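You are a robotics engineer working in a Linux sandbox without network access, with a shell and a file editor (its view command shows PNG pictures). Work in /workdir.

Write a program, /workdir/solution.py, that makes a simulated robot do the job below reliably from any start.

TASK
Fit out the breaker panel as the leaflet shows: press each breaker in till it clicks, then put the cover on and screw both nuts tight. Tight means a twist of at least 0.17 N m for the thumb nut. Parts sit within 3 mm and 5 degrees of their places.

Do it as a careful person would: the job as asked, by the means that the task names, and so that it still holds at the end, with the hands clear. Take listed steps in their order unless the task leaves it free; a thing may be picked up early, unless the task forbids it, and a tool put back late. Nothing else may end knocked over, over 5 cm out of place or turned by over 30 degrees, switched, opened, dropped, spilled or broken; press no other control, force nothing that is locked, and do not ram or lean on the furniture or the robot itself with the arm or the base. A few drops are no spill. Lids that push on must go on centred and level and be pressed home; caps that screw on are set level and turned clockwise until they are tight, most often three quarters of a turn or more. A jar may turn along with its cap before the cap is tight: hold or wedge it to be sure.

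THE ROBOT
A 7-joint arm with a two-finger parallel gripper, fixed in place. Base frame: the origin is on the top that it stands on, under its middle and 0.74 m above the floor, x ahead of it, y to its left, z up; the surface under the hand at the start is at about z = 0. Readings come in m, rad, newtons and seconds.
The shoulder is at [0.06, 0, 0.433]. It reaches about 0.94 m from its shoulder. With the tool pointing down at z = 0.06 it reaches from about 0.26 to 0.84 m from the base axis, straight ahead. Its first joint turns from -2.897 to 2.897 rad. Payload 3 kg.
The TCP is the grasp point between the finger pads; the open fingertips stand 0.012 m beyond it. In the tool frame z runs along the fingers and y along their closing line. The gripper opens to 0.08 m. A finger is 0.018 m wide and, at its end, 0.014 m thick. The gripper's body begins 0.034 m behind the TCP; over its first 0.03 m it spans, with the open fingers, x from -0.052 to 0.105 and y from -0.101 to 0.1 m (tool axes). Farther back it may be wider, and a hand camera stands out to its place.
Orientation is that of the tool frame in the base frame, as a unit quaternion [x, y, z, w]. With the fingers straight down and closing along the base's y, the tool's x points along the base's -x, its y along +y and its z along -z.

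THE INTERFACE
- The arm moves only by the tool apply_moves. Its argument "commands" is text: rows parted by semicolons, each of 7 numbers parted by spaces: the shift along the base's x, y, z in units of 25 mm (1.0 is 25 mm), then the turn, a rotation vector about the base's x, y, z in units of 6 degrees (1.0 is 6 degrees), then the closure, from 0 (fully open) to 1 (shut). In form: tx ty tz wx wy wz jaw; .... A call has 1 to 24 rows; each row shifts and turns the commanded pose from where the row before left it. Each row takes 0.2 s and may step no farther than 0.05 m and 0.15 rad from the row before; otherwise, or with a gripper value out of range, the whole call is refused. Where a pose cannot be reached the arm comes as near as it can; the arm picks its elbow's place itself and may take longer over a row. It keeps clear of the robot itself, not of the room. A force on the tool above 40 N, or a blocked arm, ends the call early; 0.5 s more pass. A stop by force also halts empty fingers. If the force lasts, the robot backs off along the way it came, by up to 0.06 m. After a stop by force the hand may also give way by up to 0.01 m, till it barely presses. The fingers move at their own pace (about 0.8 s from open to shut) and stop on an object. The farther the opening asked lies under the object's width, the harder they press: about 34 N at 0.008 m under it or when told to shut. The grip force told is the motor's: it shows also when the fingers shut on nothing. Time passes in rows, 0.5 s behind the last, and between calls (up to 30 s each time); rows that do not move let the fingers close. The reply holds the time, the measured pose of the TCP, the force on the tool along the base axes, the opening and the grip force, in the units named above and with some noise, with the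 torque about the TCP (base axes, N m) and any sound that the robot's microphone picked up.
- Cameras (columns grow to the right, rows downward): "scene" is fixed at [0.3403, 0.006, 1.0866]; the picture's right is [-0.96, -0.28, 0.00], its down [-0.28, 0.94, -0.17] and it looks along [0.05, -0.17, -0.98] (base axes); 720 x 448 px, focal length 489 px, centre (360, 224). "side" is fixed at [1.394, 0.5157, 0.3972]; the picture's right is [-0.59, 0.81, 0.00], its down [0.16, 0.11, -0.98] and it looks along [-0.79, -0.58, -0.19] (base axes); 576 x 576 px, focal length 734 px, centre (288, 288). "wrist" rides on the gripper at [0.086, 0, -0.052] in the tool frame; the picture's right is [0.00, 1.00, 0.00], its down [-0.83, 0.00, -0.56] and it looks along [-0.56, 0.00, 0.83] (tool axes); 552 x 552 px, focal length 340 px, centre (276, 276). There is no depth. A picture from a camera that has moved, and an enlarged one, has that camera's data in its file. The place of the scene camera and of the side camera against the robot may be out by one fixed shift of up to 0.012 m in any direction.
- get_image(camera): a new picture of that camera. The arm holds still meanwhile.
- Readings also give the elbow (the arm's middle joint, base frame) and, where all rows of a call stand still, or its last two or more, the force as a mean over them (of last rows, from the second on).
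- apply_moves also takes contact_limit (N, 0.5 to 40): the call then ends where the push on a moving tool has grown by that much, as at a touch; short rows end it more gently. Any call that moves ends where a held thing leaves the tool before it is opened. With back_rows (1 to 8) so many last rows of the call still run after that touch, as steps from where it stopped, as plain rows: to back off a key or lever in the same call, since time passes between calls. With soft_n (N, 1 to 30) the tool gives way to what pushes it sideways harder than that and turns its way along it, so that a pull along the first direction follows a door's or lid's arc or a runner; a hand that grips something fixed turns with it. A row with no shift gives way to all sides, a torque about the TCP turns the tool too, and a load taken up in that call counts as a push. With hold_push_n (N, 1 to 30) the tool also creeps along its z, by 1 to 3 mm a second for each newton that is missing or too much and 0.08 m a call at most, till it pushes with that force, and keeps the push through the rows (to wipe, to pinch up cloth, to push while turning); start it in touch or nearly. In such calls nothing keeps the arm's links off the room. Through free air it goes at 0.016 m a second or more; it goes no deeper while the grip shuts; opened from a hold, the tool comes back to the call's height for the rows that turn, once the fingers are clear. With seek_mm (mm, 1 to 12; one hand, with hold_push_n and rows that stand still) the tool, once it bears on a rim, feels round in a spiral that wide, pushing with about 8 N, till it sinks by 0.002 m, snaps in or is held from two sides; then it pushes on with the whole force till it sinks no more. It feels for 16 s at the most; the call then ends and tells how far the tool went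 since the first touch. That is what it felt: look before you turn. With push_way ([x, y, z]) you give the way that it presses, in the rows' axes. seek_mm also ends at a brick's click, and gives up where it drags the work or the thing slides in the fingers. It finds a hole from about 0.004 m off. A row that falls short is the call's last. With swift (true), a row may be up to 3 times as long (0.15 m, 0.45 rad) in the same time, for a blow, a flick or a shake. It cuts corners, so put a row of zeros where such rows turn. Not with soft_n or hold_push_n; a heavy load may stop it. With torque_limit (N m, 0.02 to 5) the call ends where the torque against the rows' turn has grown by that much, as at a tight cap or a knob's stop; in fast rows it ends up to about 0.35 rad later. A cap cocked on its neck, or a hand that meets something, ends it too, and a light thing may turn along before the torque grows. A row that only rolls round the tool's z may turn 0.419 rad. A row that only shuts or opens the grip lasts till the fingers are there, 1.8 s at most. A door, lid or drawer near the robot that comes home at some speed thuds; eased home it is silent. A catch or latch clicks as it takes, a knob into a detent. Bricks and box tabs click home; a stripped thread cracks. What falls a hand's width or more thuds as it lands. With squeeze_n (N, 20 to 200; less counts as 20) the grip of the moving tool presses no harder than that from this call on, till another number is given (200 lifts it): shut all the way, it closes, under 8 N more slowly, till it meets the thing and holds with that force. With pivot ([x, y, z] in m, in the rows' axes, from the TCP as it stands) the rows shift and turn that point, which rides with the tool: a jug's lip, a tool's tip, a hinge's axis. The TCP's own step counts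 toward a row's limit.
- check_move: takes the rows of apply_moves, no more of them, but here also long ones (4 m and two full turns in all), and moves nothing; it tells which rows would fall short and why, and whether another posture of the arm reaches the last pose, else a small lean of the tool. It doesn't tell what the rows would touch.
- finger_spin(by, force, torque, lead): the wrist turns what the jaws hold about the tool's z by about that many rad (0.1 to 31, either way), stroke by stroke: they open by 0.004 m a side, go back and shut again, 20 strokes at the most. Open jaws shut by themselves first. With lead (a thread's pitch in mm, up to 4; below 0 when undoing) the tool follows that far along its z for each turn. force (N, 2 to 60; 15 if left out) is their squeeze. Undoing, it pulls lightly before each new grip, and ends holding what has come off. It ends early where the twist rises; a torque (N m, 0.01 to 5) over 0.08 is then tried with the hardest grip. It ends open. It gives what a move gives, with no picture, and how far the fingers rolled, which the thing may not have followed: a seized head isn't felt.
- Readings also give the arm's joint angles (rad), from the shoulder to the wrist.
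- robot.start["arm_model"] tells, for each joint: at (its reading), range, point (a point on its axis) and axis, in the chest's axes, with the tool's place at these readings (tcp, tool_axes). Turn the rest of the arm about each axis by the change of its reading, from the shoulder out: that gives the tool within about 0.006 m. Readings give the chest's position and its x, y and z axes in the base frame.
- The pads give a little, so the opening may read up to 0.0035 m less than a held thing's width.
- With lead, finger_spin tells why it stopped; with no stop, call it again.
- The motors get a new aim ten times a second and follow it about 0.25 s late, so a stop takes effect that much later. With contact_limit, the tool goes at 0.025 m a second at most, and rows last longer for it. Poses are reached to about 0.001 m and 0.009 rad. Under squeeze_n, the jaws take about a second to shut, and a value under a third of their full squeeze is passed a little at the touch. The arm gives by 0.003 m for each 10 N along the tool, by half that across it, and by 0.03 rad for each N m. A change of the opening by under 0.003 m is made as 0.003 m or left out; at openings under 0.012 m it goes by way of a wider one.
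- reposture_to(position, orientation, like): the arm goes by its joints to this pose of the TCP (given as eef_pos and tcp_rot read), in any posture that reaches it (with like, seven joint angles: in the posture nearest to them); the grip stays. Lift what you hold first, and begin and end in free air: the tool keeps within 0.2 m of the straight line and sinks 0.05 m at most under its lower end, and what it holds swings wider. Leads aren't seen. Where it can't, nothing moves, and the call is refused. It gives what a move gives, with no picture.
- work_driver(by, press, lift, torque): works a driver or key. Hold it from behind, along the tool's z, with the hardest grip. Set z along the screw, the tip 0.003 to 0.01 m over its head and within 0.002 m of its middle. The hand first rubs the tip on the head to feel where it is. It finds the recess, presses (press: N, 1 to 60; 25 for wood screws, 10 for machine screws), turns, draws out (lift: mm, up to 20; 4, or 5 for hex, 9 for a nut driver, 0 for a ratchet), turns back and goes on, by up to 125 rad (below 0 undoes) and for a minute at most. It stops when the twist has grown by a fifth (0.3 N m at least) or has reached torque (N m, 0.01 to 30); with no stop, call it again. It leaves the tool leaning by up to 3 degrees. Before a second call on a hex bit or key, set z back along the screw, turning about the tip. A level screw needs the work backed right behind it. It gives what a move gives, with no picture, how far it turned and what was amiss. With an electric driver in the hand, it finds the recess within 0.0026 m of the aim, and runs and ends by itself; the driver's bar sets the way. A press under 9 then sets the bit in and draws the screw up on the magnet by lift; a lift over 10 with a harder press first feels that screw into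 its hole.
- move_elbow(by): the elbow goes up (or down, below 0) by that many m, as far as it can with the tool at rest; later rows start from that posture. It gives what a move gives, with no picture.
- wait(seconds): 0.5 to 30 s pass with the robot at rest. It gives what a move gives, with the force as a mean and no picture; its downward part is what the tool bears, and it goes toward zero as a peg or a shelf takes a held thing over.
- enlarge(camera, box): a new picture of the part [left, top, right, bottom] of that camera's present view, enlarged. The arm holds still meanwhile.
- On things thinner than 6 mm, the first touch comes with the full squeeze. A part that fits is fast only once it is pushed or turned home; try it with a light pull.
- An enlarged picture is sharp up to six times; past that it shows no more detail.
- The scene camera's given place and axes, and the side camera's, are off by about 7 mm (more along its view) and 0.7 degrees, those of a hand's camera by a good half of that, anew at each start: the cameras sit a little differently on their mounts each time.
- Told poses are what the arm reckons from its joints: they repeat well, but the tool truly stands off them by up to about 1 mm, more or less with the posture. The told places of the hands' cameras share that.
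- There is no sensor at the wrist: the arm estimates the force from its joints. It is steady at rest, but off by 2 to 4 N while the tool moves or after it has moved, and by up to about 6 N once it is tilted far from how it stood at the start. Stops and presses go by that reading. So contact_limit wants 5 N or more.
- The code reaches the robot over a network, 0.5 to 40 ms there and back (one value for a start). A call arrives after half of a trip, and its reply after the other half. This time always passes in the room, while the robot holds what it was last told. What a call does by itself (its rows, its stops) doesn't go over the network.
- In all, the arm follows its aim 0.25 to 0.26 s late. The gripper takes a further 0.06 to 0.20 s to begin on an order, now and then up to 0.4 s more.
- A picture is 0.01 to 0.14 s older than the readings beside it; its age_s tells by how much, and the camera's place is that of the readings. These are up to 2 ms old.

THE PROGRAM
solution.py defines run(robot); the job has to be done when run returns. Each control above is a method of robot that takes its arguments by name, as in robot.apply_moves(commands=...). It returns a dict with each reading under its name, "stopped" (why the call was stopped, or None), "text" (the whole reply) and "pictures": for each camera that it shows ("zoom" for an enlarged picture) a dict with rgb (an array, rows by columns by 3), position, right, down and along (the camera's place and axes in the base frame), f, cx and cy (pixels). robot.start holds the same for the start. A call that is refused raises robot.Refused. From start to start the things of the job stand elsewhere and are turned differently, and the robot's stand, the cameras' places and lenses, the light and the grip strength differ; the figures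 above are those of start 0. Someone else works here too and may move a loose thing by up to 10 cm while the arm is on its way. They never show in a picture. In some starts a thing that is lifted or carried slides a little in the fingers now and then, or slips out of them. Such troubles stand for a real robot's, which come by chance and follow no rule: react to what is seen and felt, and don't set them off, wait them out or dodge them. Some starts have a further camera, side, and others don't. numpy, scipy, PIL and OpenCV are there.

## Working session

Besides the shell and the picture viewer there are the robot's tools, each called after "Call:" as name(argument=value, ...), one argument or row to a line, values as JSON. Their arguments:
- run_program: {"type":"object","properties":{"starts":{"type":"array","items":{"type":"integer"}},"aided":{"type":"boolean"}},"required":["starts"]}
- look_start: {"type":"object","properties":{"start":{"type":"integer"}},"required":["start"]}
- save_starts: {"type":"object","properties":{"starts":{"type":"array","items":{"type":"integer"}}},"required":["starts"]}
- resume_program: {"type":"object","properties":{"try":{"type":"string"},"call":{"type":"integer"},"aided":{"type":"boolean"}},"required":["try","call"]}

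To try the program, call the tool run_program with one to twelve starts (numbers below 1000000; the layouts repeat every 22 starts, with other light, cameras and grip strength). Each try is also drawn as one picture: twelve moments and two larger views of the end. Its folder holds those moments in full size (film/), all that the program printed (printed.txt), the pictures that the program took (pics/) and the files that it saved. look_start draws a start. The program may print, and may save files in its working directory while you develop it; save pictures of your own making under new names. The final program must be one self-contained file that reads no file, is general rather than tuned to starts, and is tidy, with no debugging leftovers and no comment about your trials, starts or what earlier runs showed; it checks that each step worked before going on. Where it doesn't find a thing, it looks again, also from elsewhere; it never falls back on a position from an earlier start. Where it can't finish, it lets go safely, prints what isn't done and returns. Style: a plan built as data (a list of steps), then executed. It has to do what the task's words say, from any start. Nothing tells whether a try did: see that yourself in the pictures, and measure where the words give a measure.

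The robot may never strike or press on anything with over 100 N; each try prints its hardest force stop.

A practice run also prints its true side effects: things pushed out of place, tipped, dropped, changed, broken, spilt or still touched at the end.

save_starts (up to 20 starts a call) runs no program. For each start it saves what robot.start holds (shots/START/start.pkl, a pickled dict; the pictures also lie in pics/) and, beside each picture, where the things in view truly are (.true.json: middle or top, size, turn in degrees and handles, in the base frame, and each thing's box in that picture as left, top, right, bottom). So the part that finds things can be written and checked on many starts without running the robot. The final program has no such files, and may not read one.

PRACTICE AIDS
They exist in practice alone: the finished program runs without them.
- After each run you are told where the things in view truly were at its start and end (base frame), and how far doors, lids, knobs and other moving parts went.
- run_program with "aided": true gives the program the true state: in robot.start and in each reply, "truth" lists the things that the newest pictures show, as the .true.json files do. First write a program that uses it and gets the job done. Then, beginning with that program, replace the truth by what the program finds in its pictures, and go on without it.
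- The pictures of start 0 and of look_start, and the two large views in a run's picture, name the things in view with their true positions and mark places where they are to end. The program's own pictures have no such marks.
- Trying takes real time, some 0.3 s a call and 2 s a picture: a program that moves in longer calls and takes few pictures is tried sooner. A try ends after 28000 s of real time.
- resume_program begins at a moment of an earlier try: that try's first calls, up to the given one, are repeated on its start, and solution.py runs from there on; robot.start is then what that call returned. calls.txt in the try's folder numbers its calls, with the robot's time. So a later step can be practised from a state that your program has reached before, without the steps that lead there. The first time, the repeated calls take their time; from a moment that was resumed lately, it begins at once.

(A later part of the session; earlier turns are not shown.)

```bash
cd /workdir && cat src/f_hand.py src/g_grips.py src/h_parts.py
```

```text
# ---------------------------------------------------------------- moving and looking

HOVER = 75 * MM          # this far back from a grip, the wrist camera looks right at it
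ROOM = 25 * MM           # kept round the arm on its longer ways
LOAD_ROOM = 12 * MM      # and round what it carries
GIVE = 0.33 * MM         # of the arm for each newton


@dataclass
class Load:
    part: object
    pose: np.ndarray     # in the tool's frame
    taken: object        # the hold by which it was picked up


class Hand:
    """The robot's controls in terms of poses."""

    def __init__(self, robot):
        self.robot = robot
        self.arm = Arm(robot.start)
        self.random = np.random.default_rng(0)
        self.mount = np.eye(4)      # the wrist camera's true place against its told one
        self.cast = np.zeros(3)     # and the tint that it gives to grey
        self.closure = 0.0
        self.load = None
        self.clicks = 0
        self.note(robot.start)
        told = View(robot.start["pictures"]["wrist"]).told @ inverse(CAMERA)
        self.bias = shift(*self.pose[:3, 3] - told[:3, 3])      # between the camera's told place and the tool's

    def note(self, reply):
        self.reply = reply
        self.pose = frame(reply["eef_pos"], Rotation.from_quat(reply["tcp_rot"]).as_matrix())
        self.joints = np.array(reply["joint angles"], float)
        self.gap = float(reply["finger_gap"])
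        self.force = np.array(reply["ft_force"], float)
        sounds = reply.get("text", "").partition("heard:")[2].partition("\n")[0]
        self.clicks += "snap" in sounds or "click" in sounds
        return reply.get("stopped")

    def check(self, reply):
        """Note a reply and make sure that the load is still held; tells why the call was stopped, if it was."""
        stopped = self.note(reply)
        if self.load and stopped:
            self.note(self.robot.wait(seconds=0.6))
        if self.load and ("left the tool" in (stopped or "") or self.gap < self.load.taken.grip.width - 6 * MM):
            load, self.load = self.load, None
            load.part.pose = self.pose @ load.pose
            raise Lost(load.part, "has fallen")
        return stopped

    def send(self, steps, **options):
        """Run rows, each a shift and a rotation vector; tells why they were stopped, if they were."""
        rows = [" ".join(f"{value:.4f}" for value in (*step[:3] / (25 * MM), *step[3:] / (6 * DEG), self.closure))
                for step in steps]
        for first in range(0, len(rows), 24):
            stopped = self.check(self.robot.apply_moves(commands="; ".join(rows[first:first + 24]), **options))
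            if stopped:
                return stopped
        return None

    def move(self, goal, stride=15 * MM, **options):
        """Go straight to the goal."""
        way = offset(self.pose, goal)
        count = int(max(np.linalg.norm(way[:3]) / stride, np.linalg.norm(way[3:]) / 0.08)) + 1
        return self.send([way / count] * count + [np.zeros(6)], **options)

    def lower(self, goal, stride):
        """Go to the goal or till something is touched; tells how high over the goal the tool then is."""
        for _ in range(3):
            before = self.pose
            if not self.move(goal, stride, contact_limit=6) or near(self.pose, before, 2 * MM, 1) or near(self.pose, goal, 4 * MM, 1):
                break
        return self.pose[2, 3] - goal[2, 3]

    def ease(self):
        """Rise by as much as the arm has given under its push."""
        self.send([np.r_[max(self.force[2], 0) * GIVE * Z, 0, 0, 0], np.zeros(6)])

    def open(self, gap=FULL_GAP):
        self.closure = float(np.clip(1 - gap / FULL_GAP, 0, 1))
        self.load = None
        self.send([np.zeros(6)] * 3)

    def shut(self, squeeze=200):
        self.closure = 1.0
        self.send([np.zeros(6)] * 4, squeeze_n=squeeze)

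    def clearance(self, joints, obstacles):
        tools = self.arm.tools(joints)
        room = np.minimum(self.arm.clearance(joints, obstacles), obstacles.clearance(tools, PALM + fingers(self.gap)))
        if self.load:
            room = np.minimum(room, obstacles.clearance(tools, self.load.part.shape.hull, self.load.pose) * ROOM / LOAD_ROOM)
        return room

    def route(self, goal, obstacles):
        """Postures from here to the goal posture, with clear ways between them."""
        ends = np.array([self.joints, goal])
        tools, tight = self.arm.tools(ends), self.clearance(ends, obstacles)
        inward = -np.c_[tools[:, :2, 3], np.zeros(2)]
        raised = [self.arm.solve([shift(*(rise * Z + pull * way)) @ tool for tool, way in zip(tools, inward)], ends, 20, 0)[0]
                  for rise, pull in ((0.04, 0), (0.1, 0), (0.1, 0.1), (0.2, 0.1), (0.3, -0.2), (0.02, 0), (0.065, 0))]
        shares = self.random.random((40, 1))
        scattered = [a + shares * (b - a) + self.random.normal(0, 0.2, (40, 7)) * self.random.random((40, 1)) * 2
                     for a, b in raised[1:4:2]]
        direct = [self.arm.solve([shift(z=rise) @ between(*tools, share) for share in (0.25, 0.5, 0.75)],
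                                 np.linspace(*ends, 5)[1:4], 20, 0)[0] for rise in (0, 0.015, 0.04)]
        nodes = np.clip(np.concatenate(raised + direct + scattered), self.arm.low, self.arm.high)
        nodes = np.concatenate([ends, nodes[self.clearance(nodes, obstacles) > min(ROOM, tight.min())]])
        lengths = 0.2 + np.linalg.norm((nodes[:, None] - nodes) * [1, 1.5, 1, 1, 0.5, 0.5, 0.3], axis=2)
        if self.load:      # is carried low, as it may fall
            heights = self.arm.tools((nodes[:, None] + nodes) / 2)[:, 2, 3].reshape(lengths.shape)
            lengths *= 1 + 12 * np.maximum(heights - 0.1, 0)
        clear = {}

        def passable(a, b):
            if (a, b) not in clear:
                way = np.linspace(nodes[a], nodes[b], int(np.abs(nodes[b] - nodes[a]).max() / 0.03) + 2)
                gone = np.linalg.norm(self.arm.tools(way)[:, None, :3, 3] - tools[:, :3, 3], axis=2)
                needed = np.minimum(ROOM, (tight - 2 * MM + 0.08 * gone).min(1))
                clear[a, b] = (self.clearance(way, obstacles) > needed).all()
            lengths[a, b] *= clear[a, b]
            return clear[a, b]

        for _ in range(400):
            before, path = dijkstra(lengths, indices=0, return_predecessors=True)[1], [1]
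            while path[0] > 0:
                path.insert(0, before[path[0]])
            if path[0] < 0:
                break
            if all(passable(a, b) for a, b in zip(path, path[1:])):
                return nodes[path]
        raise Trouble("no clear way for the arm")

    def reposture(self, joints, halvings=4):
        """Go to a posture that is not far off, in smaller steps where the arm declines that."""
        tool = self.arm.tools(joints)[0]
        try:
            stopped = self.check(self.robot.reposture_to(position=tool[:3, 3].tolist(), like=joints.tolist(),
                                                         orientation=Rotation.from_matrix(tool[:3, :3]).as_quat().tolist()))
        except self.robot.Refused as refusal:
            dbg('Refused', halvings, self.joints, joints) if halvings < 3 else None
            if not halvings:
                raise Trouble(f"the arm declines its way: {refusal}") from None
            self.reposture((self.joints + joints) / 2, halvings - 1)
            return self.reposture(joints, halvings - 1)
        if stopped:
            raise Trouble(f"the arm was stopped on its way: {stopped}")

    def travel(self, goal, obstacles):
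        """Go to a posture round the obstacles."""
        path = self.route(goal, obstacles)
        for a, b in zip(path, path[1:]):
            for joints in np.linspace(a, b, int((np.abs(b - a) / [0.5, 0.5, 0.5, 0.5, 1, 1, 1.5]).max()) + 2)[1:]:
                self.reposture(joints)

    def view(self, picture):
        """A picture from the wrist, which also tells the tool's pose more finely than the readings do."""
        view = View(picture, self.cast)
        view.told = self.bias @ view.told
        view.pose = view.told @ self.mount
        self.pose = view.told @ inverse(CAMERA)
        view.blinds = [(self.pose, [solid + [[-1.5 * MM], [1.5 * MM]] for solid in fingers(self.gap)])]
        return view

    def look(self):
        return self.view(self.robot.get_image(camera="wrist")["pictures"]["wrist"])

    def zoom(self, wide, point, size):
        """An enlargement of the wide view, of a square of this size round a point."""
        half = np.clip(size / 2 * wide.scale(point), wide.size[0] / 12, wide.size.min() / 2)
        middle = np.clip(wide.project(point), half, wide.size - half)
        square = [int(round(value)) for value in (*(middle - half), *(middle + half))]
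        return self.view(self.robot.enlarge(camera="wrist", box=square)["pictures"]["zoom"])


# ---------------------------------------------------------------- grips

@dataclass
class Grip:
    pose: np.ndarray     # of the tool, in the part's frame
    width: float
    cost: float = 0.0
    play: float = 14 * MM

    @property
    def opening(self):
        return min(self.width + self.play, FULL_GAP)

    @property
    def hand(self):
        return PALM + fingers(self.width, self.opening)


def pinches(shape, solid, axis, middle, step, turns=10, penalty=0.0, room=1.4 * MM):
    """Grips on the two faces of a box across one axis, with the pads well on them and the hand clear of the part."""
    others = [k for k in range(3) if k != axis]
    centre, width = solid.mean(0), solid[1, axis] - solid[0, axis]
    ticks = [centre[k] + step * np.arange(-n, n + 1) for k in others
             for n in [int(((solid[1, k] - solid[0, k]) / 2 + 3 * MM) / step)]]
    places = np.tile(centre, (len(ticks[0]) * len(ticks[1]), 1))
    places[:, others] = list(product(*ticks))
    closing, first = np.eye(3)[axis], np.eye(3)[others[0]]
    axes = [np.array([np.cross(side * closing, along), side * closing, along]).T for side in (-1, 1)
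            for along in (turn(closing, angle * DEG)[:3, :3] @ first for angle in range(0, 360, turns))]
    poses = np.array([frame(place, each) for place in places for each in axes])
    pad = np.array([(x, 0, z) for x in np.linspace(-7.5, 7.5, 6) for z in np.linspace(-6, 10, 6)]) * MM
    spots = np.einsum("nij,kj->nki", poses[:, :3, :3], pad) + poses[:, None, :3, 3]
    share = ((spots > solid[0]) & (spots < solid[1])).all(2).mean(1)
    lever = np.linalg.norm((poses[:, :3, 3] - middle)[:, others], axis=1)
    cost = penalty + 1.5 * (1 - share) + 15 * lever
    keep = np.flatnonzero(share >= 0.4)
    hand = PALM + fingers(width + 2 * room + 0.2 * MM, Grip(np.eye(4), width).opening)
    keep = keep[Obstacles([(np.eye(4), shape.hull)]).clearance(poses[keep], hand) > room]
    return [Grip(poses[k], width, cost[k]) for k in keep]


@cache
def grips(kind):
    """All ways to hold a loose part of this kind."""
    if kind == "nut":
        ways = [(yaw, lean, back) for yaw in range(0, 360, 10) for lean in range(-30, 31, 5) for back in (5.5, 7.5, 10, 12)]
        ways += [(yaw, side * lean, back) for yaw in range(0, 360, 15) for lean in range(40, 181, 10) for side in (-1, 1)
                 for back in (5.5, 7.5, 9.5)]
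        return [Grip(shift(z=9 * MM) @ turn(Z, yaw * DEG) @ turn(Y, lean * DEG) @ shift(z=back * MM) @ DOWN, 2 * NUT_RADIUS,
                     min(lean ** 2 / 600, 2) + 0.1 * (back - 5.5) + 0.5 * (back > 11)) for yaw, lean, back in ways]
    if kind == "cover":
        handle, middle = COVER.solids[-1], np.array([0, HANDLE_Y, 0.012])
        return [grip for axis in (0, 1) for grip in pinches(COVER, handle, axis, middle, 2.5 * MM, 10, 1 - axis, 3 * MM)]
    shape, middle = BREAKERS[kind], np.array([0, 0, 0.03])
    half = shape.solids[0][1, 0] / MM
    found = pinches(shape, box(-half, half, -22, 22, 52, 65), 1, middle, 2.5 * MM)
    found += pinches(shape, box(-half, half, -38, 38, 3, 51), 1, middle, 6 * MM, 15, 1.5)
    found += pinches(shape, box(-half, half, -38, 38, 3, 52), 0, middle, 10 * MM, 15, 0.3)
    for y0, y1, top in ((-36, -22, 52), (22, 36, 52), (-22, -3, 65), (5, 22, 65)):
        found += pinches(shape, box(-half, half, y0, y1, 0, top), 2, middle, 4 * MM, 15, 0.3)
    return found


# ---------------------------------------------------------------- finding and following the loose parts

@cache
def skin(kind):
    """Points on a part's surface, their normals scaled by area, and which of them are coloured."""
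    if kind == "nut":
        ways = np.array([(np.cos(angle), np.sin(angle), 0) for angle in np.arange(16) * np.pi / 8])
        bands = [(6.5, 14, 11 * Z), (10, 14, 15 * Z), (12.1, 11.5, 24 * ways), (12.1, 6.5, 24 * ways),
                 (10, 4, -20 * Z), (5, 0, -6 * Z), (6.5, 2, 10 * ways)]
        points = np.concatenate([ways * radius + z * Z for radius, z, _ in bands])
        normals = np.concatenate([normal + 0 * ways for _, _, normal in bands])
        return points * MM, normals * MM ** 2, np.ones(len(points), bool)
    if kind == "cover":
        pieces = [(box(*STICKER, 2, 2.1), 7 * MM, True), (box(-121, 40, -80, -24, 2, 2.1), 18 * MM, False),
                  (box(-121, 121, 24, 80, 2, 2.1), 18 * MM, False)]
    else:
        pieces = zip(SHAPES[kind].solids, (11 * MM, 6 * MM), (False, True))
    points, normals, coloured = [], [], []
    for solid, step, colour in pieces:
        counts = np.maximum(np.round((solid[1] - solid[0]) / step), 1)
        cell = (solid[1] - solid[0]) / counts
        for axis, side in [(2, 1)] if kind == "cover" else product(range(3), (0, 1)):
            ticks = [[solid[side, k]] if k == axis else solid[0, k] + (np.arange(counts[k]) + 0.5) * cell[k] for k in range(3)]
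            for point in product(*ticks):
                points.append(point)
                normals.append(np.eye(3)[axis] * (2 * side - 1) * cell.prod() / cell[axis])
                coloured.append(colour)
    return np.array(points), np.array(normals), np.array(coloured)


@cache
def rests(kind):
    """The poses in which a part may be let go on the table, with its middle over the origin; upright comes first.

    The hand can't turn a nut by a full quarter turn, so the nut falls the last bit by itself.
    """
    turns = [np.eye(4)] + ([turn(axis, angle * DEG) for axis in (Y, X) for angle in (-90, 90)] if kind in POLES
                           else [turn(Y, angle * DEG) for angle in (15, 105)])
    shape = SHAPES[kind]
    points = np.concatenate([corners(solid) for solid in shape.hull])
    return [shift(*-carry(each, shape.middle)[:2], -carry(each, points)[:, 2].min()) @ each for each in turns]


def colour_cast(views, panel):
    """The tint that the camera gives to the panel's grey walls and tray."""
    points = carry(panel, [(x, y, z) for x in np.linspace(-0.09, 0.09, 9) for y, z in
                           ((-0.02, TRAY_Z), (0, TRAY_Z), (-0.0781, 0.04), (-0.0749, 0.04), (0.0749, 0.04), (0.0781, 0.04))])
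    tints = [view.read(view.tint, view.project(points))[view.shows(points, [(panel, PANEL.solids)])] for view in views]
    return np.median(np.concatenate(tints), 0) * [0, 1, 1]


def exposure(view, kind, poses, blinds):
    """For each pose: the pixels of the part's skin points, the areas that they show, and those with nothing in the way."""
    points, normals, _ = skin(kind)
    spots = np.einsum("nij,kj->nki", poses[:, :3, :3], points) + poses[:, None, :3, 3]
    eyes = np.einsum("nji,nj->ni", poses[:, :3, :3], view.eye - poses[:, :3, 3])[:, None] + 0 * points
    depths = np.maximum((spots - view.eye) @ view.pose[:3, 2], 0.01)
    free = np.maximum(((eyes - points) * normals).sum(2), 0) * view.focal ** 2 / depths ** 3
    facing = free > 0
    free[facing] *= ~hidden(np.broadcast_to(points, eyes.shape)[facing], eyes[facing], SHAPES[kind].solids[:3])
    shown = free.copy()
    shown[free > 0] *= view.shows(spots[free > 0], blinds)
    return view.project(spots), shown, free


def likeness(view, kind, poses, blinds, sliver=3):
    """For each pose: how well the picture's colours suit the part, its share in sight, and its coloured area.

    A colour of which fewer pixels should show than a sliver has gets the benefit of the doubt.
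    """
    pixels, shown, free = exposure(view, kind, poses, blinds)
    coloured = skin(kind)[2]
    shares = [((view.read(view.colours[name], pixels) * shown)[:, which].sum(1) + sliver) / (shown[:, which].sum(1) + sliver)
              for name, which in ((kind, coloured), ("body", ~coloured)) if which.any()]
    return np.min(shares, 0), shown.sum(1) / (free.sum(1) + 1e-9), shown[:, coloured].sum(1)


def right_way_round(views, kind, pose, blinds):
    """A breaker's pose or its half turn, whichever suits its rivets, screws and toggle windows; and how clearly."""
    half, poles = SHAPES[kind].solids[0][1, 0] / MM, (np.arange(POLES[kind]) - (POLES[kind] - 1) / 2) * PITCH / MM
    marks = [((x, y, 44), (1, 1, 0)) for x in (-half, half) for y in (27, -12)]
    marks += [((x + aside, -30 + along, 52.5), (0.25, 0, 0)) for x in poles for aside, along in product((-1.8, 1.8), repeat=2)]
    marks += [((x + aside, 9.5, 65), (-0.3, 0, 0)) for x in poles for aside in (-2, 2)]
    points, weights = np.array([mark[0] for mark in marks]) * MM, np.array([mark[1] for mark in marks])
    here, there, evidence = carry(pose, points), carry(pose, points * [1, -1, 1]), 0
    for view in views:
        seen = np.logical_and(*(view.shows(spots, [(pose, SHAPES[kind].solids), *blinds]) for spots in (here, there)))
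        evidence += ((view.read(view.tint, view.project(here)) - view.read(view.tint, view.project(there))) * weights)[seen].sum()
    return (pose if evidence >= 0 else pose @ turn(Z, np.pi)), abs(evidence)


def refine(view, kind, area, pose, blinds):
    """A part's pose fitted to the picture, with a merit from its edges, its colours and the size of its blob."""
    slack = leeway(0.01, 0.25 if kind in POLES else 1e-3, 1 * MM)
    found = fit([view], SHAPES[kind], pose, slack, blinds, 5 * MM)
    if kind in POLES:
        other, clearness = right_way_round([view], kind, found.pose, blinds)
        found = fit([view], SHAPES[kind], other if clearness > 0.3 else found.pose, slack, blinds, 2 * MM)
    (suits,), (share,), (size,) = likeness(view, kind, found.pose[None], blinds)
    merit = found.support * suits * min(size / area, area / (size + 1e-9)) ** 0.5 * ramp(share, 0.1, 0.4)
    if kind == "nut":
        hole, *face = view.read(view.tint, view.project(carry(found.pose, [(0, 0, NUT_HEIGHT), *skin(kind)[0][:16]])))[:, LIGHT]
        merit *= ramp(np.median(face) - hole, 0, 0.25) * ramp(size / area, 0.55, 0.8)
    return merit, found.pose


def explain(view, kind, blob, level, blinds):
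    """The part of this kind, resting on that level, that best explains a blob of its colour, with its merit."""
    centre, area = blob
    points, _, coloured = skin(kind)
    ways = product(rests(kind)[::2], range(0, 360, 10)) if kind in POLES else [(rests(kind)[0], 0)]
    poses = np.array([shift(z=level) @ turn(Z, yaw * DEG) @ rest for rest, yaw in ways])
    anchors = poses[:, :3, :3] @ points[coloured].mean(0) + poses[:, :3, 3]
    aims = view.on_level(np.tile(centre, (len(poses), 1)), anchors[:, 2:])
    poses[:, :3, 3] += aims - anchors
    for _ in range(2):
        pixels, shown, free = exposure(view, kind, poses, blinds)
        weights = (shown + 1e-3 * free + 1e-9)[:, coloured, None]
        poses[:, :3, 3] += aims - view.on_level((pixels[:, coloured] * weights).sum(1) / weights.sum(1), anchors[:, 2:])
    suits, _, expected = likeness(view, kind, poses, blinds)
    score = suits * np.minimum(expected / area, area / (expected + 1e-9)) ** 0.5
    best = 0.0, poses[0]
    for k in np.argsort(-score)[:6]:
        if score[k] > max(0.5, score.max() - 0.2) and best[0] < 0.75:
            best = max(best, refine(view, kind, area, poses[k], blinds), key=lambda entry: entry[0])
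    return best


def blobs(view, kind):
    """Middles and areas of the patches of this kind's colour that are about as big as a breaker's cap or a nut."""
    bridge = max(3, int(2 * MM * view.scale(view.on_level(view.size / 2, 0.02))) | 1)
    mask = cv2.morphologyEx((view.colours[kind] > 0.5).astype(np.uint8), cv2.MORPH_CLOSE, np.ones((bridge, bridge), np.uint8))
    _, _, stats, centres = cv2.connectedComponentsWithStats(mask)
    found = [(centre + 0.5, area) for centre, area in zip(centres[1:], stats[1:, cv2.CC_STAT_AREA]) if area > 30]
    return [(centre, area) for centre, area in found
            if 100 < area / (MM * view.scale(view.on_level(centre, 0.02))) ** 2 < 8000]


@dataclass
class Sight:
    """One view of something coloured."""
    view: View
    blob: tuple


def crossing(sights):
    """The point nearest to the sight lines, and the farthest that one of them passes from it."""
    eyes = np.array([sight.view.eye for sight in sights])
    ways = np.array([unit(sight.view.on_level(sight.blob[0], -1) - sight.view.eye) for sight in sights])
    across = np.eye(3) - ways[:, :, None] * ways[:, None]
    point = np.linalg.solve(across.sum(0) + 1e-9 * np.eye(3), np.einsum("nij,nj->i", across, eyes))
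    return point, np.linalg.norm(np.einsum("nij,nj->ni", across, point - eyes), axis=1).max()


def groupings(sights):
    """The sets of sights, from different views, that may show one and the same thing; the largest first."""
    groups = []
    for count in (3, 2):
        for group in combinations(sights, count):
            apart_views = len({id(sight.view) for sight in group}) == count
            known = any(all(any(sight is other for other in larger) for sight in group) for larger in groups)
            if apart_views and not known and crossing(group)[1] < 10 * MM:
                groups.append(group)
    return groups


def centred(sights, kind, poses, blinds):
    """The poses shifted so that their colour shows where the blobs are, and how well they then explain these."""
    coloured, point = skin(kind)[2], crossing(sights)[0]
    slopes = np.hstack([(sight.view.project(point + MM * np.eye(3)) - sight.view.project(point)) / MM for sight in sights])
    misses = []
    for sight in sights:
        pixels, shown, free = exposure(sight.view, kind, poses, blinds)
        weights = (shown + 1e-3 * free + 1e-9)[:, coloured, None]
        misses.append(sight.blob[0] - (pixels[:, coloured] * weights).sum(1) / weights.sum(1))
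    poses = poses.copy()
    poses[:, :3, 3] += np.hstack(misses) @ np.linalg.pinv(slopes)
    return poses, suiting(sights, kind, poses, blinds)


def suiting(sights, kind, poses, blinds):
    """For each pose, how well it explains the colours and the sizes of the blobs."""
    scores = []
    for sight in sights:
        suits, _, expected = likeness(sight.view, kind, poses, blinds)
        scores.append(suits * np.minimum(expected / sight.blob[1], sight.blob[1] / (expected + 1e-9)) ** 0.5)
    return np.mean(scores, 0)


def distinct(poses, scores, angle, count):
    """The best of the poses, no two of them turned alike."""
    chosen = []
    for pose in poses[np.argsort(-scores)[:40 * count]]:
        if len(chosen) < count and all(apart(pose, other)[1] > angle for other in chosen):
            chosen.append(pose)
    return np.array(chosen)


def tumbled(views, sights, kind, blinds):
    """The pose, however the part lies, that best explains blobs seen from several sides, with its merit."""
    points, _, coloured = skin(kind)
    spot, random = points[coloured].mean(0), np.random.default_rng(0)
    poses = np.array([frame(crossing(sights)[0], axes) @ shift(*-spot) for axes in Rotation.random(2000, random).as_matrix()])
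    for spread in (9 * DEG, 4 * DEG, 2 * DEG):
        poses, scores = centred(sights, kind, poses, blinds)
        poses = np.array([pose @ shift(*spot) @ twist(np.r_[0, 0, 0, swing]) @ shift(*-spot)
                          for pose in distinct(poses, scores, 20 * DEG, 24)
                          for swing in [np.zeros(3), *random.normal(0, spread, (20, 3))]])
    poses, scores = centred(sights, kind, poses, blinds)
    if scores.max() < 0.5:
        return 0.0, poses[0]
    slack, results = leeway(10 * MM, 8 * DEG, 10 * MM, 8 * DEG), []
    for pose in distinct(poses, scores, 20 * DEG, 16):
        found = fit(views, SHAPES[kind], pose, slack, blinds, (10 if kind == "cover" else 3) * MM)
        if kind in POLES:
            found = fit(views, SHAPES[kind], right_way_round(views, kind, found.pose, blinds)[0], slack, blinds, 2 * MM)
        results.append((found.support * suiting(sights, kind, found.pose[None], blinds)[0], found))
    merit, found = max(results, key=lambda result: result[0])
    dbg('    tumbled', scores.max(), sorted([round(float(result[0]), 2) for result in results])[::-1][:8], found.support, found.points)
    return merit, settled(views, kind, found.pose, blinds)


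def settled(views, kind, pose, blinds):
    """The pose fitted once more; it is made level if the pictures agree with that."""
    shape = SHAPES[kind]
    free = fit(views, shape, pose, leeway(5 * MM, 4 * DEG, 5 * MM, 4 * DEG), blinds, 2 * MM)
    up = max((side * axis for axis in free.pose[:3, :3].T[2 * (kind == "nut"):] for side in (-1, 1)), key=lambda axis: axis[2])
    if up[2] < np.cos((15 if kind == "nut" else 1 if kind == "cover" else 5) * DEG):
        return free.pose
    upright = nudged(free.pose @ shift(*shape.middle), np.r_[0, 0, 0, np.cross(up, Z)]) @ shift(*-shape.middle)
    level = fit(views, shape, upright, leeway(5 * MM, 4 * DEG, 5 * MM, 0.05 * DEG), blinds, 2 * MM)
    return level.pose if level.support > free.support - 0.08 else free.pose
```

```bash
cd /workdir && cat src/j_bench.py src/k_survey.py
```

```text
# ---------------------------------------------------------------- what is known of the table

@dataclass(eq=False)
class Part:
    kind: str
    pose: np.ndarray
    quality: float = 0.0       # of the sighting that gave the pose
    seen: int = 0              # the number of the last picture that showed it
    doubts: int = 0            # pictures since then that should have shown it
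    fitted: bool = False
    astray: bool = False       # it does not lie flat on the table, so one picture does not tell its pose

    @property
    def shape(self):
        return SHAPES[self.kind]

    @property
    def middle(self):
        return carry(self.pose, self.shape.middle)


class Bench:
    """The panel, the leaflet and the parts, as they were last seen."""

    def __init__(self):
        self.panel = np.eye(4)
        self.sighted = self.panel        # the panel as the wrist camera sees it from the arm's present posture
        self.leaflet = None
        self.cover_rest = []             # the block under the cover, once the cover is off it
        self.bumps = []                  # where something unseen was felt
        self.parts = []
        self.pictures = 0
        self.footing = [np.zeros(2)]     # points that are known to lie on the table

    @property
    def level(self):
        return self.panel[2, 3]

    def loose(self, kind):
        return [part for part in self.parts if part.kind == kind and not part.fitted]

    def part_in(self, seat):
        return next((part for part in self.parts if near(part.pose, self.panel @ seat, 10 * MM, np.pi)), None)

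    def intruders(self):
        """The loose parts that lie in the panel or on it."""
        return [part for part in self.parts if not part.fitted
                and (np.abs(carry(inverse(self.panel), part.middle)[:2]) < PANEL.hull[4][1, :2]).all()]

    def missing(self):
        return [kind for kind, count in KIT.items() if sum(part.kind == kind for part in self.parts) < count]

    def surroundings(self):
        """The leaflet, the wall behind it, and the ends of the table, where other work stands."""
        if self.leaflet is None:
            leaflet, hull = self.panel @ shift(y=0.11) @ LEAFLET_LEAN, [box(-400, 400, -4, 307, -150, 4)]
        else:
            leaflet, hull = self.leaflet, LEAFLET.hull
        wall = carry(inverse(self.panel) @ leaflet, (0, 0.303, 0))[1] / MM + 20
        return [(leaflet, hull), (self.panel, [box(-1500, 1500, wall, 900, 0, 1000), box(390, 1500, -150, 900, 0, 56),
                                               box(560, 1500, -150, 900, 0, 280), box(-1500, -500, -100, 900, 0, 60)])]

    def obstacles(self, *without, table=True):
        parts = [(part.pose, part.shape.hull) for part in self.parts if part not in without]
        return Obstacles([(np.eye(4), FIXTURES[0 if table else 1:]), (self.panel, PANEL.hull),
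                          *self.surroundings(), *self.cover_rest, *self.bumps, *parts])

    def blinds(self, *without):
        """What may hide things from a camera."""
        things = [(np.eye(4), FIXTURES[2:]), (self.panel, PANEL.solids[:5])]
        things += [] if self.leaflet is None else [(self.leaflet, LEAFLET.solids)]
        return things + [(part.pose, part.shape.solids) for part in self.parts if part not in without]

    def on_table(self, point, slack=0.0):
        """Whether a point lies where the kit's parts can be: before the wall and short of the other work."""
        x, y, _ = carry(inverse(self.panel), point)
        return -0.48 < x < 0.34 + slack and -0.48 < y < 0.3

    def may_lie(self, kind, pose):
        """Whether a part at this pose on the table would stay out of the panel."""
        return Obstacles([(self.panel, PANEL.hull[:5])]).clearance(pose, SHAPES[kind].hull)[0] > -6 * MM

    def take_in(self, view, enlarge):
        """Bring the parts up to date from a wrist picture; enlarge(point, size) gives a closer view for new ones."""
        self.pictures += 1
        self.follow_cover(view)
        for kind in (*POLES, "nut"):
            for blob in blobs(view, kind):
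                self.follow_blob(view, kind, blob, enlarge)
            for part in self.loose(kind):
                if part.seen < self.pictures:
                    self.follow_edges(view, part)
            spare = sum(part.kind == kind for part in self.parts) - KIT[kind]
            for part in sorted(self.loose(kind), key=lambda part: (-part.doubts, part.seen, part.quality))[:max(spare, 0)]:
                self.parts.remove(part)

    def follow_edges(self, view, part):
        """Confirm, doubt or forget a part that its colour did not show."""
        blinds, sharpness = self.blinds(part), view.scale(part.middle)
        (suits,), (share,), _ = likeness(view, part.kind, part.pose[None], blinds, (9 * MM * sharpness) ** 2)
        if share < 0.6 or sharpness < 700 or unit(view.eye - part.middle)[2] < 0.25:
            return
        found = fit([view], part.shape, part.pose, leeway(5 * MM, 0.1 if part.kind in POLES else 1e-3, 1 * MM), blinds)
        if suits < 0.3:
            self.parts.remove(part)
        elif suits < 0.6 or found.support < (0.45 if part.astray else 0.6):
            part.doubts += 1
        elif sharpness > 1300:
            part.pose, part.seen, part.doubts = found.pose, self.pictures, 0

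    def owner(self, view, kind, pixel):
        """The known part of this kind whose colour should show at the pixel."""
        points, _, coloured = skin(kind)
        misses = {part: np.linalg.norm(view.project(carry(part.pose, points[coloured])) - pixel, axis=1).min()
                  / view.scale(part.middle) for part in self.parts if part.kind == kind}
        return min((part for part in misses if misses[part] < 10 * MM), key=misses.get, default=None)

    def follow_blob(self, view, kind, blob, enlarge):
        part = self.owner(view, kind, blob[0])
        blinds = self.blinds(part)
        spot = view.on_level(blob[0], 0.06 if kind in POLES else 0.009)
        if part.fitted if part else not (self.on_table(spot) and view.shows(spot[None], blinds)[0]):
            return
        merit, pose = refine(view, kind, blob[1], part.pose, blinds) if part else (0.0, None)
        if merit < 0.6 and not (part and part.astray):
            merit, pose = max((merit + 0.05, pose), explain(view, kind, blob, self.level, blinds), key=lambda entry: entry[0])
        if merit < 0.3:
            return
        middle = carry(pose, SHAPES[kind].middle)
        sharpness = view.scale(middle)
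        known = part and near(part.pose, pose, 5 * MM, 8 * DEG)
        if not known and (part and part.astray or not self.may_lie(kind, pose)):
            return
        if not known and sharpness < 2000:
            close = enlarge(middle, 0.16 if kind in POLES else 0.08)
            sharpness = close.scale(middle)
            points, _, coloured = skin(kind)
            expected = close.project(carry(pose, points[coloured].mean(0)))
            blob = min(blobs(close, kind), key=lambda each: np.linalg.norm(each[0] - expected) / each[1] ** 0.5, default=None)
            if blob is None:
                return
            merit, pose = refine(close, kind, blob[1], pose, blinds)
            if merit < 0.7:
                merit, pose = max((merit, pose), explain(close, kind, blob, self.level, blinds), key=lambda entry: entry[0])
        if not known and merit < 0.5:
            return
        if part is None:
            part = Part(kind, pose)
            self.parts.append(part)
        quality = merit * min(sharpness, 2000) / 2000
        if not known or quality > 0.7 * part.quality:
            part.pose, part.quality = pose, quality
        part.seen, part.doubts = self.pictures, 0

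    def strays(self, view, kind):
        """The blobs of this kind's colour that belong to no known part, nor to the leaflet."""
        alike = [other for other in KIT if view.colours[other] is view.colours[kind]]
        leaflet = [] if self.leaflet is None else [(self.leaflet, LEAFLET.solids)]
        return [blob for blob in blobs(view, kind) for spot in [view.on_level(blob[0], self.level + 0.03)]
                if self.on_table(spot, 0.15 * (kind == "cover")) and view.shows(spot[None], leaflet)[0]
                and not any(self.owner(view, other, blob[0]) for other in alike)]

    def make_out(self, views, kind):
        """Add the part of this kind that these views, taken from several sides, show in any pose; gives it or None."""
        sights = [Sight(view, blob) for view in views for blob in self.strays(view, kind)]
        groups = [group for group in groupings(sights) if -5 * MM < crossing(group)[0][2] - self.level < 0.16]
        dbg('   groups', len(sights), [(len(group), crossing(group)[0].round(3)) for group in groups])
        merit, pose = max((tumbled(views, group, kind, self.blinds()) for group in groups[:4]),
                          key=lambda entry: entry[0], default=(0, None))
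        if merit < 0.42:
            return None
        flat_down = any(pose[2, :3] @ rest[2, :3] > 0.9995 and abs(pose[2, 3] - self.level - rest[2, 3]) < 2 * MM for rest in rests(kind))
        self.parts.append(Part(kind, pose, 1.0, self.pictures, astray=not flat_down))
        dbg('   made out', kind, merit, flat_down, self.parts[-1].middle, np.degrees(np.arccos(min(1, pose[2, 2]))))
        return self.parts[-1]

    def follow_cover(self, view):
        part = next((part for part in self.parts if part.kind == "cover"), None)
        blinds = self.blinds(part)
        if part and (part.fitted or view.shows(carry(part.pose, COVER.edges).mean(1), blinds).mean() < 0.5):
            return
        found = search([view], COVER, part.pose, leeway(0.01, 0.05, 3 * MM, 1 * DEG), blinds, (4,)) if part else Fit(np.eye(4))
        around = carry(self.panel, (0.25, 0, 0))
        if found.support < 0.75 and view.shows(around[None])[0] and not (part and part.astray):
            found = best_fit([found, find_cover(view, around, blinds)])
        if found.support > 0.6 and found.points > 150:
            if part is None:
                part = Part("cover", found.pose)
                self.parts.append(part)
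            if found.support > min(0.8, part.quality) or not near(found.pose, part.pose, 20 * MM, 10 * DEG):
                part.pose, part.quality = found.pose, found.support
            part.seen = self.pictures


# ---------------------------------------------------------------- getting to know the table

def go_and_look(hand, bench, target, distance, pitches=(17, 34), unlike=()):
    """A wrist picture of a point from about that far and from another side than some earlier views, or None."""
    aim = CAMERA[:3, :3] @ unit((0, -0.12, 1))
    tools = np.array([turn(Z, yaw * DEG) @ DOWN @ turn(Y, pitch * DEG) for yaw in range(0, 360, 30) for pitch in pitches])
    ways = tools[:, :3, :3] @ aim
    eyes = target - distance * ways
    tools[:, :3, 3] = eyes - tools[:, :3, :3] @ CAMERA[:3, 3]
    obstacles = bench.obstacles()
    joints, strain = hand.arm.postures(tools, obstacles, ROOM)
    cost = strain + 0.3 * np.abs(joints - hand.joints).sum(1) + np.where(hand.clearance(joints, obstacles) > ROOM, 0, np.inf)
    for view in unlike:
        cost += 12 * ramp(-np.linalg.norm(ways - unit(target - view.eye), axis=1), -0.6, 0)
    for k, eye in enumerate(eyes):
        cost[k] += 6 * any(hidden(carry(inverse(pose), [target]), carry(inverse(pose), eye), solids)[0]
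                           for pose, solids in bench.blinds()[:3])
    if not np.isfinite(cost.min()):
        return None
    hand.travel(joints[cost.argmin()], obstacles)
    return hand.look()


def lookout(hand, bearing):
    """The posture with the hand drawn in and raised, towards a bearing."""
    tool = shift(*hand.arm.points[0][:2]) @ turn(Z, bearing) @ shift(0.33, 0, 0.42) @ DOWN
    return hand.arm.solve(tool, np.r_[bearing, hand.joints[1:6], 0])[0][0]


def locate_panel(hand):
    """The panel's rough pose, from the fixed cameras or else from the wrist, with the arm at several bearings."""
    found = find_panel(View(hand.robot.start["pictures"]["scene"]))
    fixtures, first = Obstacles([(np.eye(4), FIXTURES)]), hand.joints[0]
    hand.travel(lookout(hand, first), fixtures)
    for bearing in sorted(np.arange(-135, 46, 45) * DEG, key=lambda angle: abs(angle - first)):
        if found.support > 0.68:
            break
        hand.travel(lookout(hand, bearing), fixtures)
        scene = View(hand.robot.get_image(camera="scene")["pictures"]["scene"])
        found = best_fit([found, find_panel(scene), find_panel(hand.look())])
    if found.support < 0.55:
        raise Trouble("the panel was not found")
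    return levelled(found.pose)


def spin_over_panel(hand, bench):
    """Pictures from above the panel, with only the last joint turned between them."""
    obstacles = bench.obstacles()
    tools = [bench.panel @ shift(0, -0.015, 0.22) @ turn(Z, yaw) @ DOWN for yaw in np.arange(4) * np.pi / 2]
    joints, strain = hand.arm.postures(tools, obstacles)
    if not np.isfinite(strain.min()):
        raise Trouble("the panel is out of reach")
    views = []
    for spin in np.linspace(hand.arm.high[6] - 0.4, hand.arm.low[6] + 0.4, 4):
        hand.travel(np.r_[joints[strain.argmin(), :6], spin], obstacles)
        views.append(hand.look())
    return views


def meet_panel(hand, bench):
    """Find the panel with the wrist camera and calibrate that on it; gives the pictures."""
    for distance in (0.4, 0.33, 0.46):
        view = go_and_look(hand, bench, bench.panel[:3, 3], distance)
        found = find_panel(view) if view else Fit(bench.panel)
        dbg('far look', found.support, mm(inverse(bench.panel) @ found.pose))
        if found.support > 0.6:
            bench.panel = levelled(found.pose)
            views = [view, *spin_over_panel(hand, bench)]
            mount, panel, agreeing = calibrate(views, bench.panel)
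            if agreeing >= 3:
                hand.mount, bench.panel = mount, panel
                return views
    raise Trouble("the pictures of the panel disagree")


def observe(hand, bench, view=None):
    """Take a wrist picture, unless one is given, and bring the bench up to date from it."""
    view = view or hand.look()
    bench.take_in(view, lambda point, size: hand.zoom(view, point, size))
    return view


def survey(hand, bench):
    """Find the panel, calibrate the wrist camera on it, and find the leaflet and the loose parts."""
    bench.panel = locate_panel(hand)
    views = meet_panel(hand, bench)
    hand.cast = colour_cast(views, bench.panel)
    for x, y in ((0, 0.13), (0.25, -0.02), (0.02, -0.2), (-0.24, -0.15), (-0.22, 0.08)):
        view = go_and_look(hand, bench, carry(bench.panel, (x, y, 0)), 0.36)
        if view:
            views.append(view)
            if bench.leaflet is None:
                found = find_leaflet(views, bench.panel)
                bench.leaflet = found.pose if found.support > 0.5 else None
            observe(hand, bench, view)
    hand.mount, bench.panel, agreeing = calibrate(views, bench.panel)
    dbg('calibrated', agreeing, mm(hand.mount), mm(bench.panel))
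    for kind in KIT:
        while kind in bench.missing() and hunt(hand, bench, kind, carry(bench.panel, (-0.18, -0.15, 0))):
            pass
    bench.footing += [part.middle[:2] for part in bench.parts] + list(carry(bench.panel, corners(PANEL.hull[4]))[:, :2])
    dbg('missing', bench.missing())


def study(hand, bench, kind, place):
    """Look at a place from three sides for a part that lies there anyhow; gives the part or None."""
    views = []
    for _ in range(3):
        view = go_and_look(hand, bench, place, 0.32 if kind == "cover" else 0.23, (5, 17, 34), views)
        if view:
            views.append(hand.zoom(view, place, 0.11) if kind == "nut" else view)
    return bench.make_out(views, kind)


def hunt(hand, bench, kind, around):
    """Look the table over, beginning at a point, for one more part of this kind; gives the part or None."""
    around = np.r_[around[:2], bench.level + 0.03]
    spots = carry(bench.panel, [(x, y, 0) for x in (-0.36, -0.18, 0, 0.2) for y in (-0.33, -0.16, 0, 0.14)])
    tried = []
    for spot in [around, *sorted(spots, key=lambda spot: np.linalg.norm(spot - around))]:
        view = go_and_look(hand, bench, spot, 0.32)
        blobs_seen = bench.strays(view, kind) if view else []
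        places = sorted((view.on_level(pixel, around[2]) for pixel, _ in blobs_seen), key=lambda place: np.linalg.norm(place - around))
        for place in places[:3]:
            if all(np.linalg.norm(place - other) > 0.03 for other in tried):
                tried.append(place)
                part = study(hand, bench, kind, place)
                if part:
                    return part
    return None


def look_again(hand, bench, part):
    """Forget a part and find it afresh."""
    if part in bench.parts:
        bench.parts.remove(part)
    return hunt(hand, bench, part.kind, part.middle) if part.kind in bench.missing() else None
```

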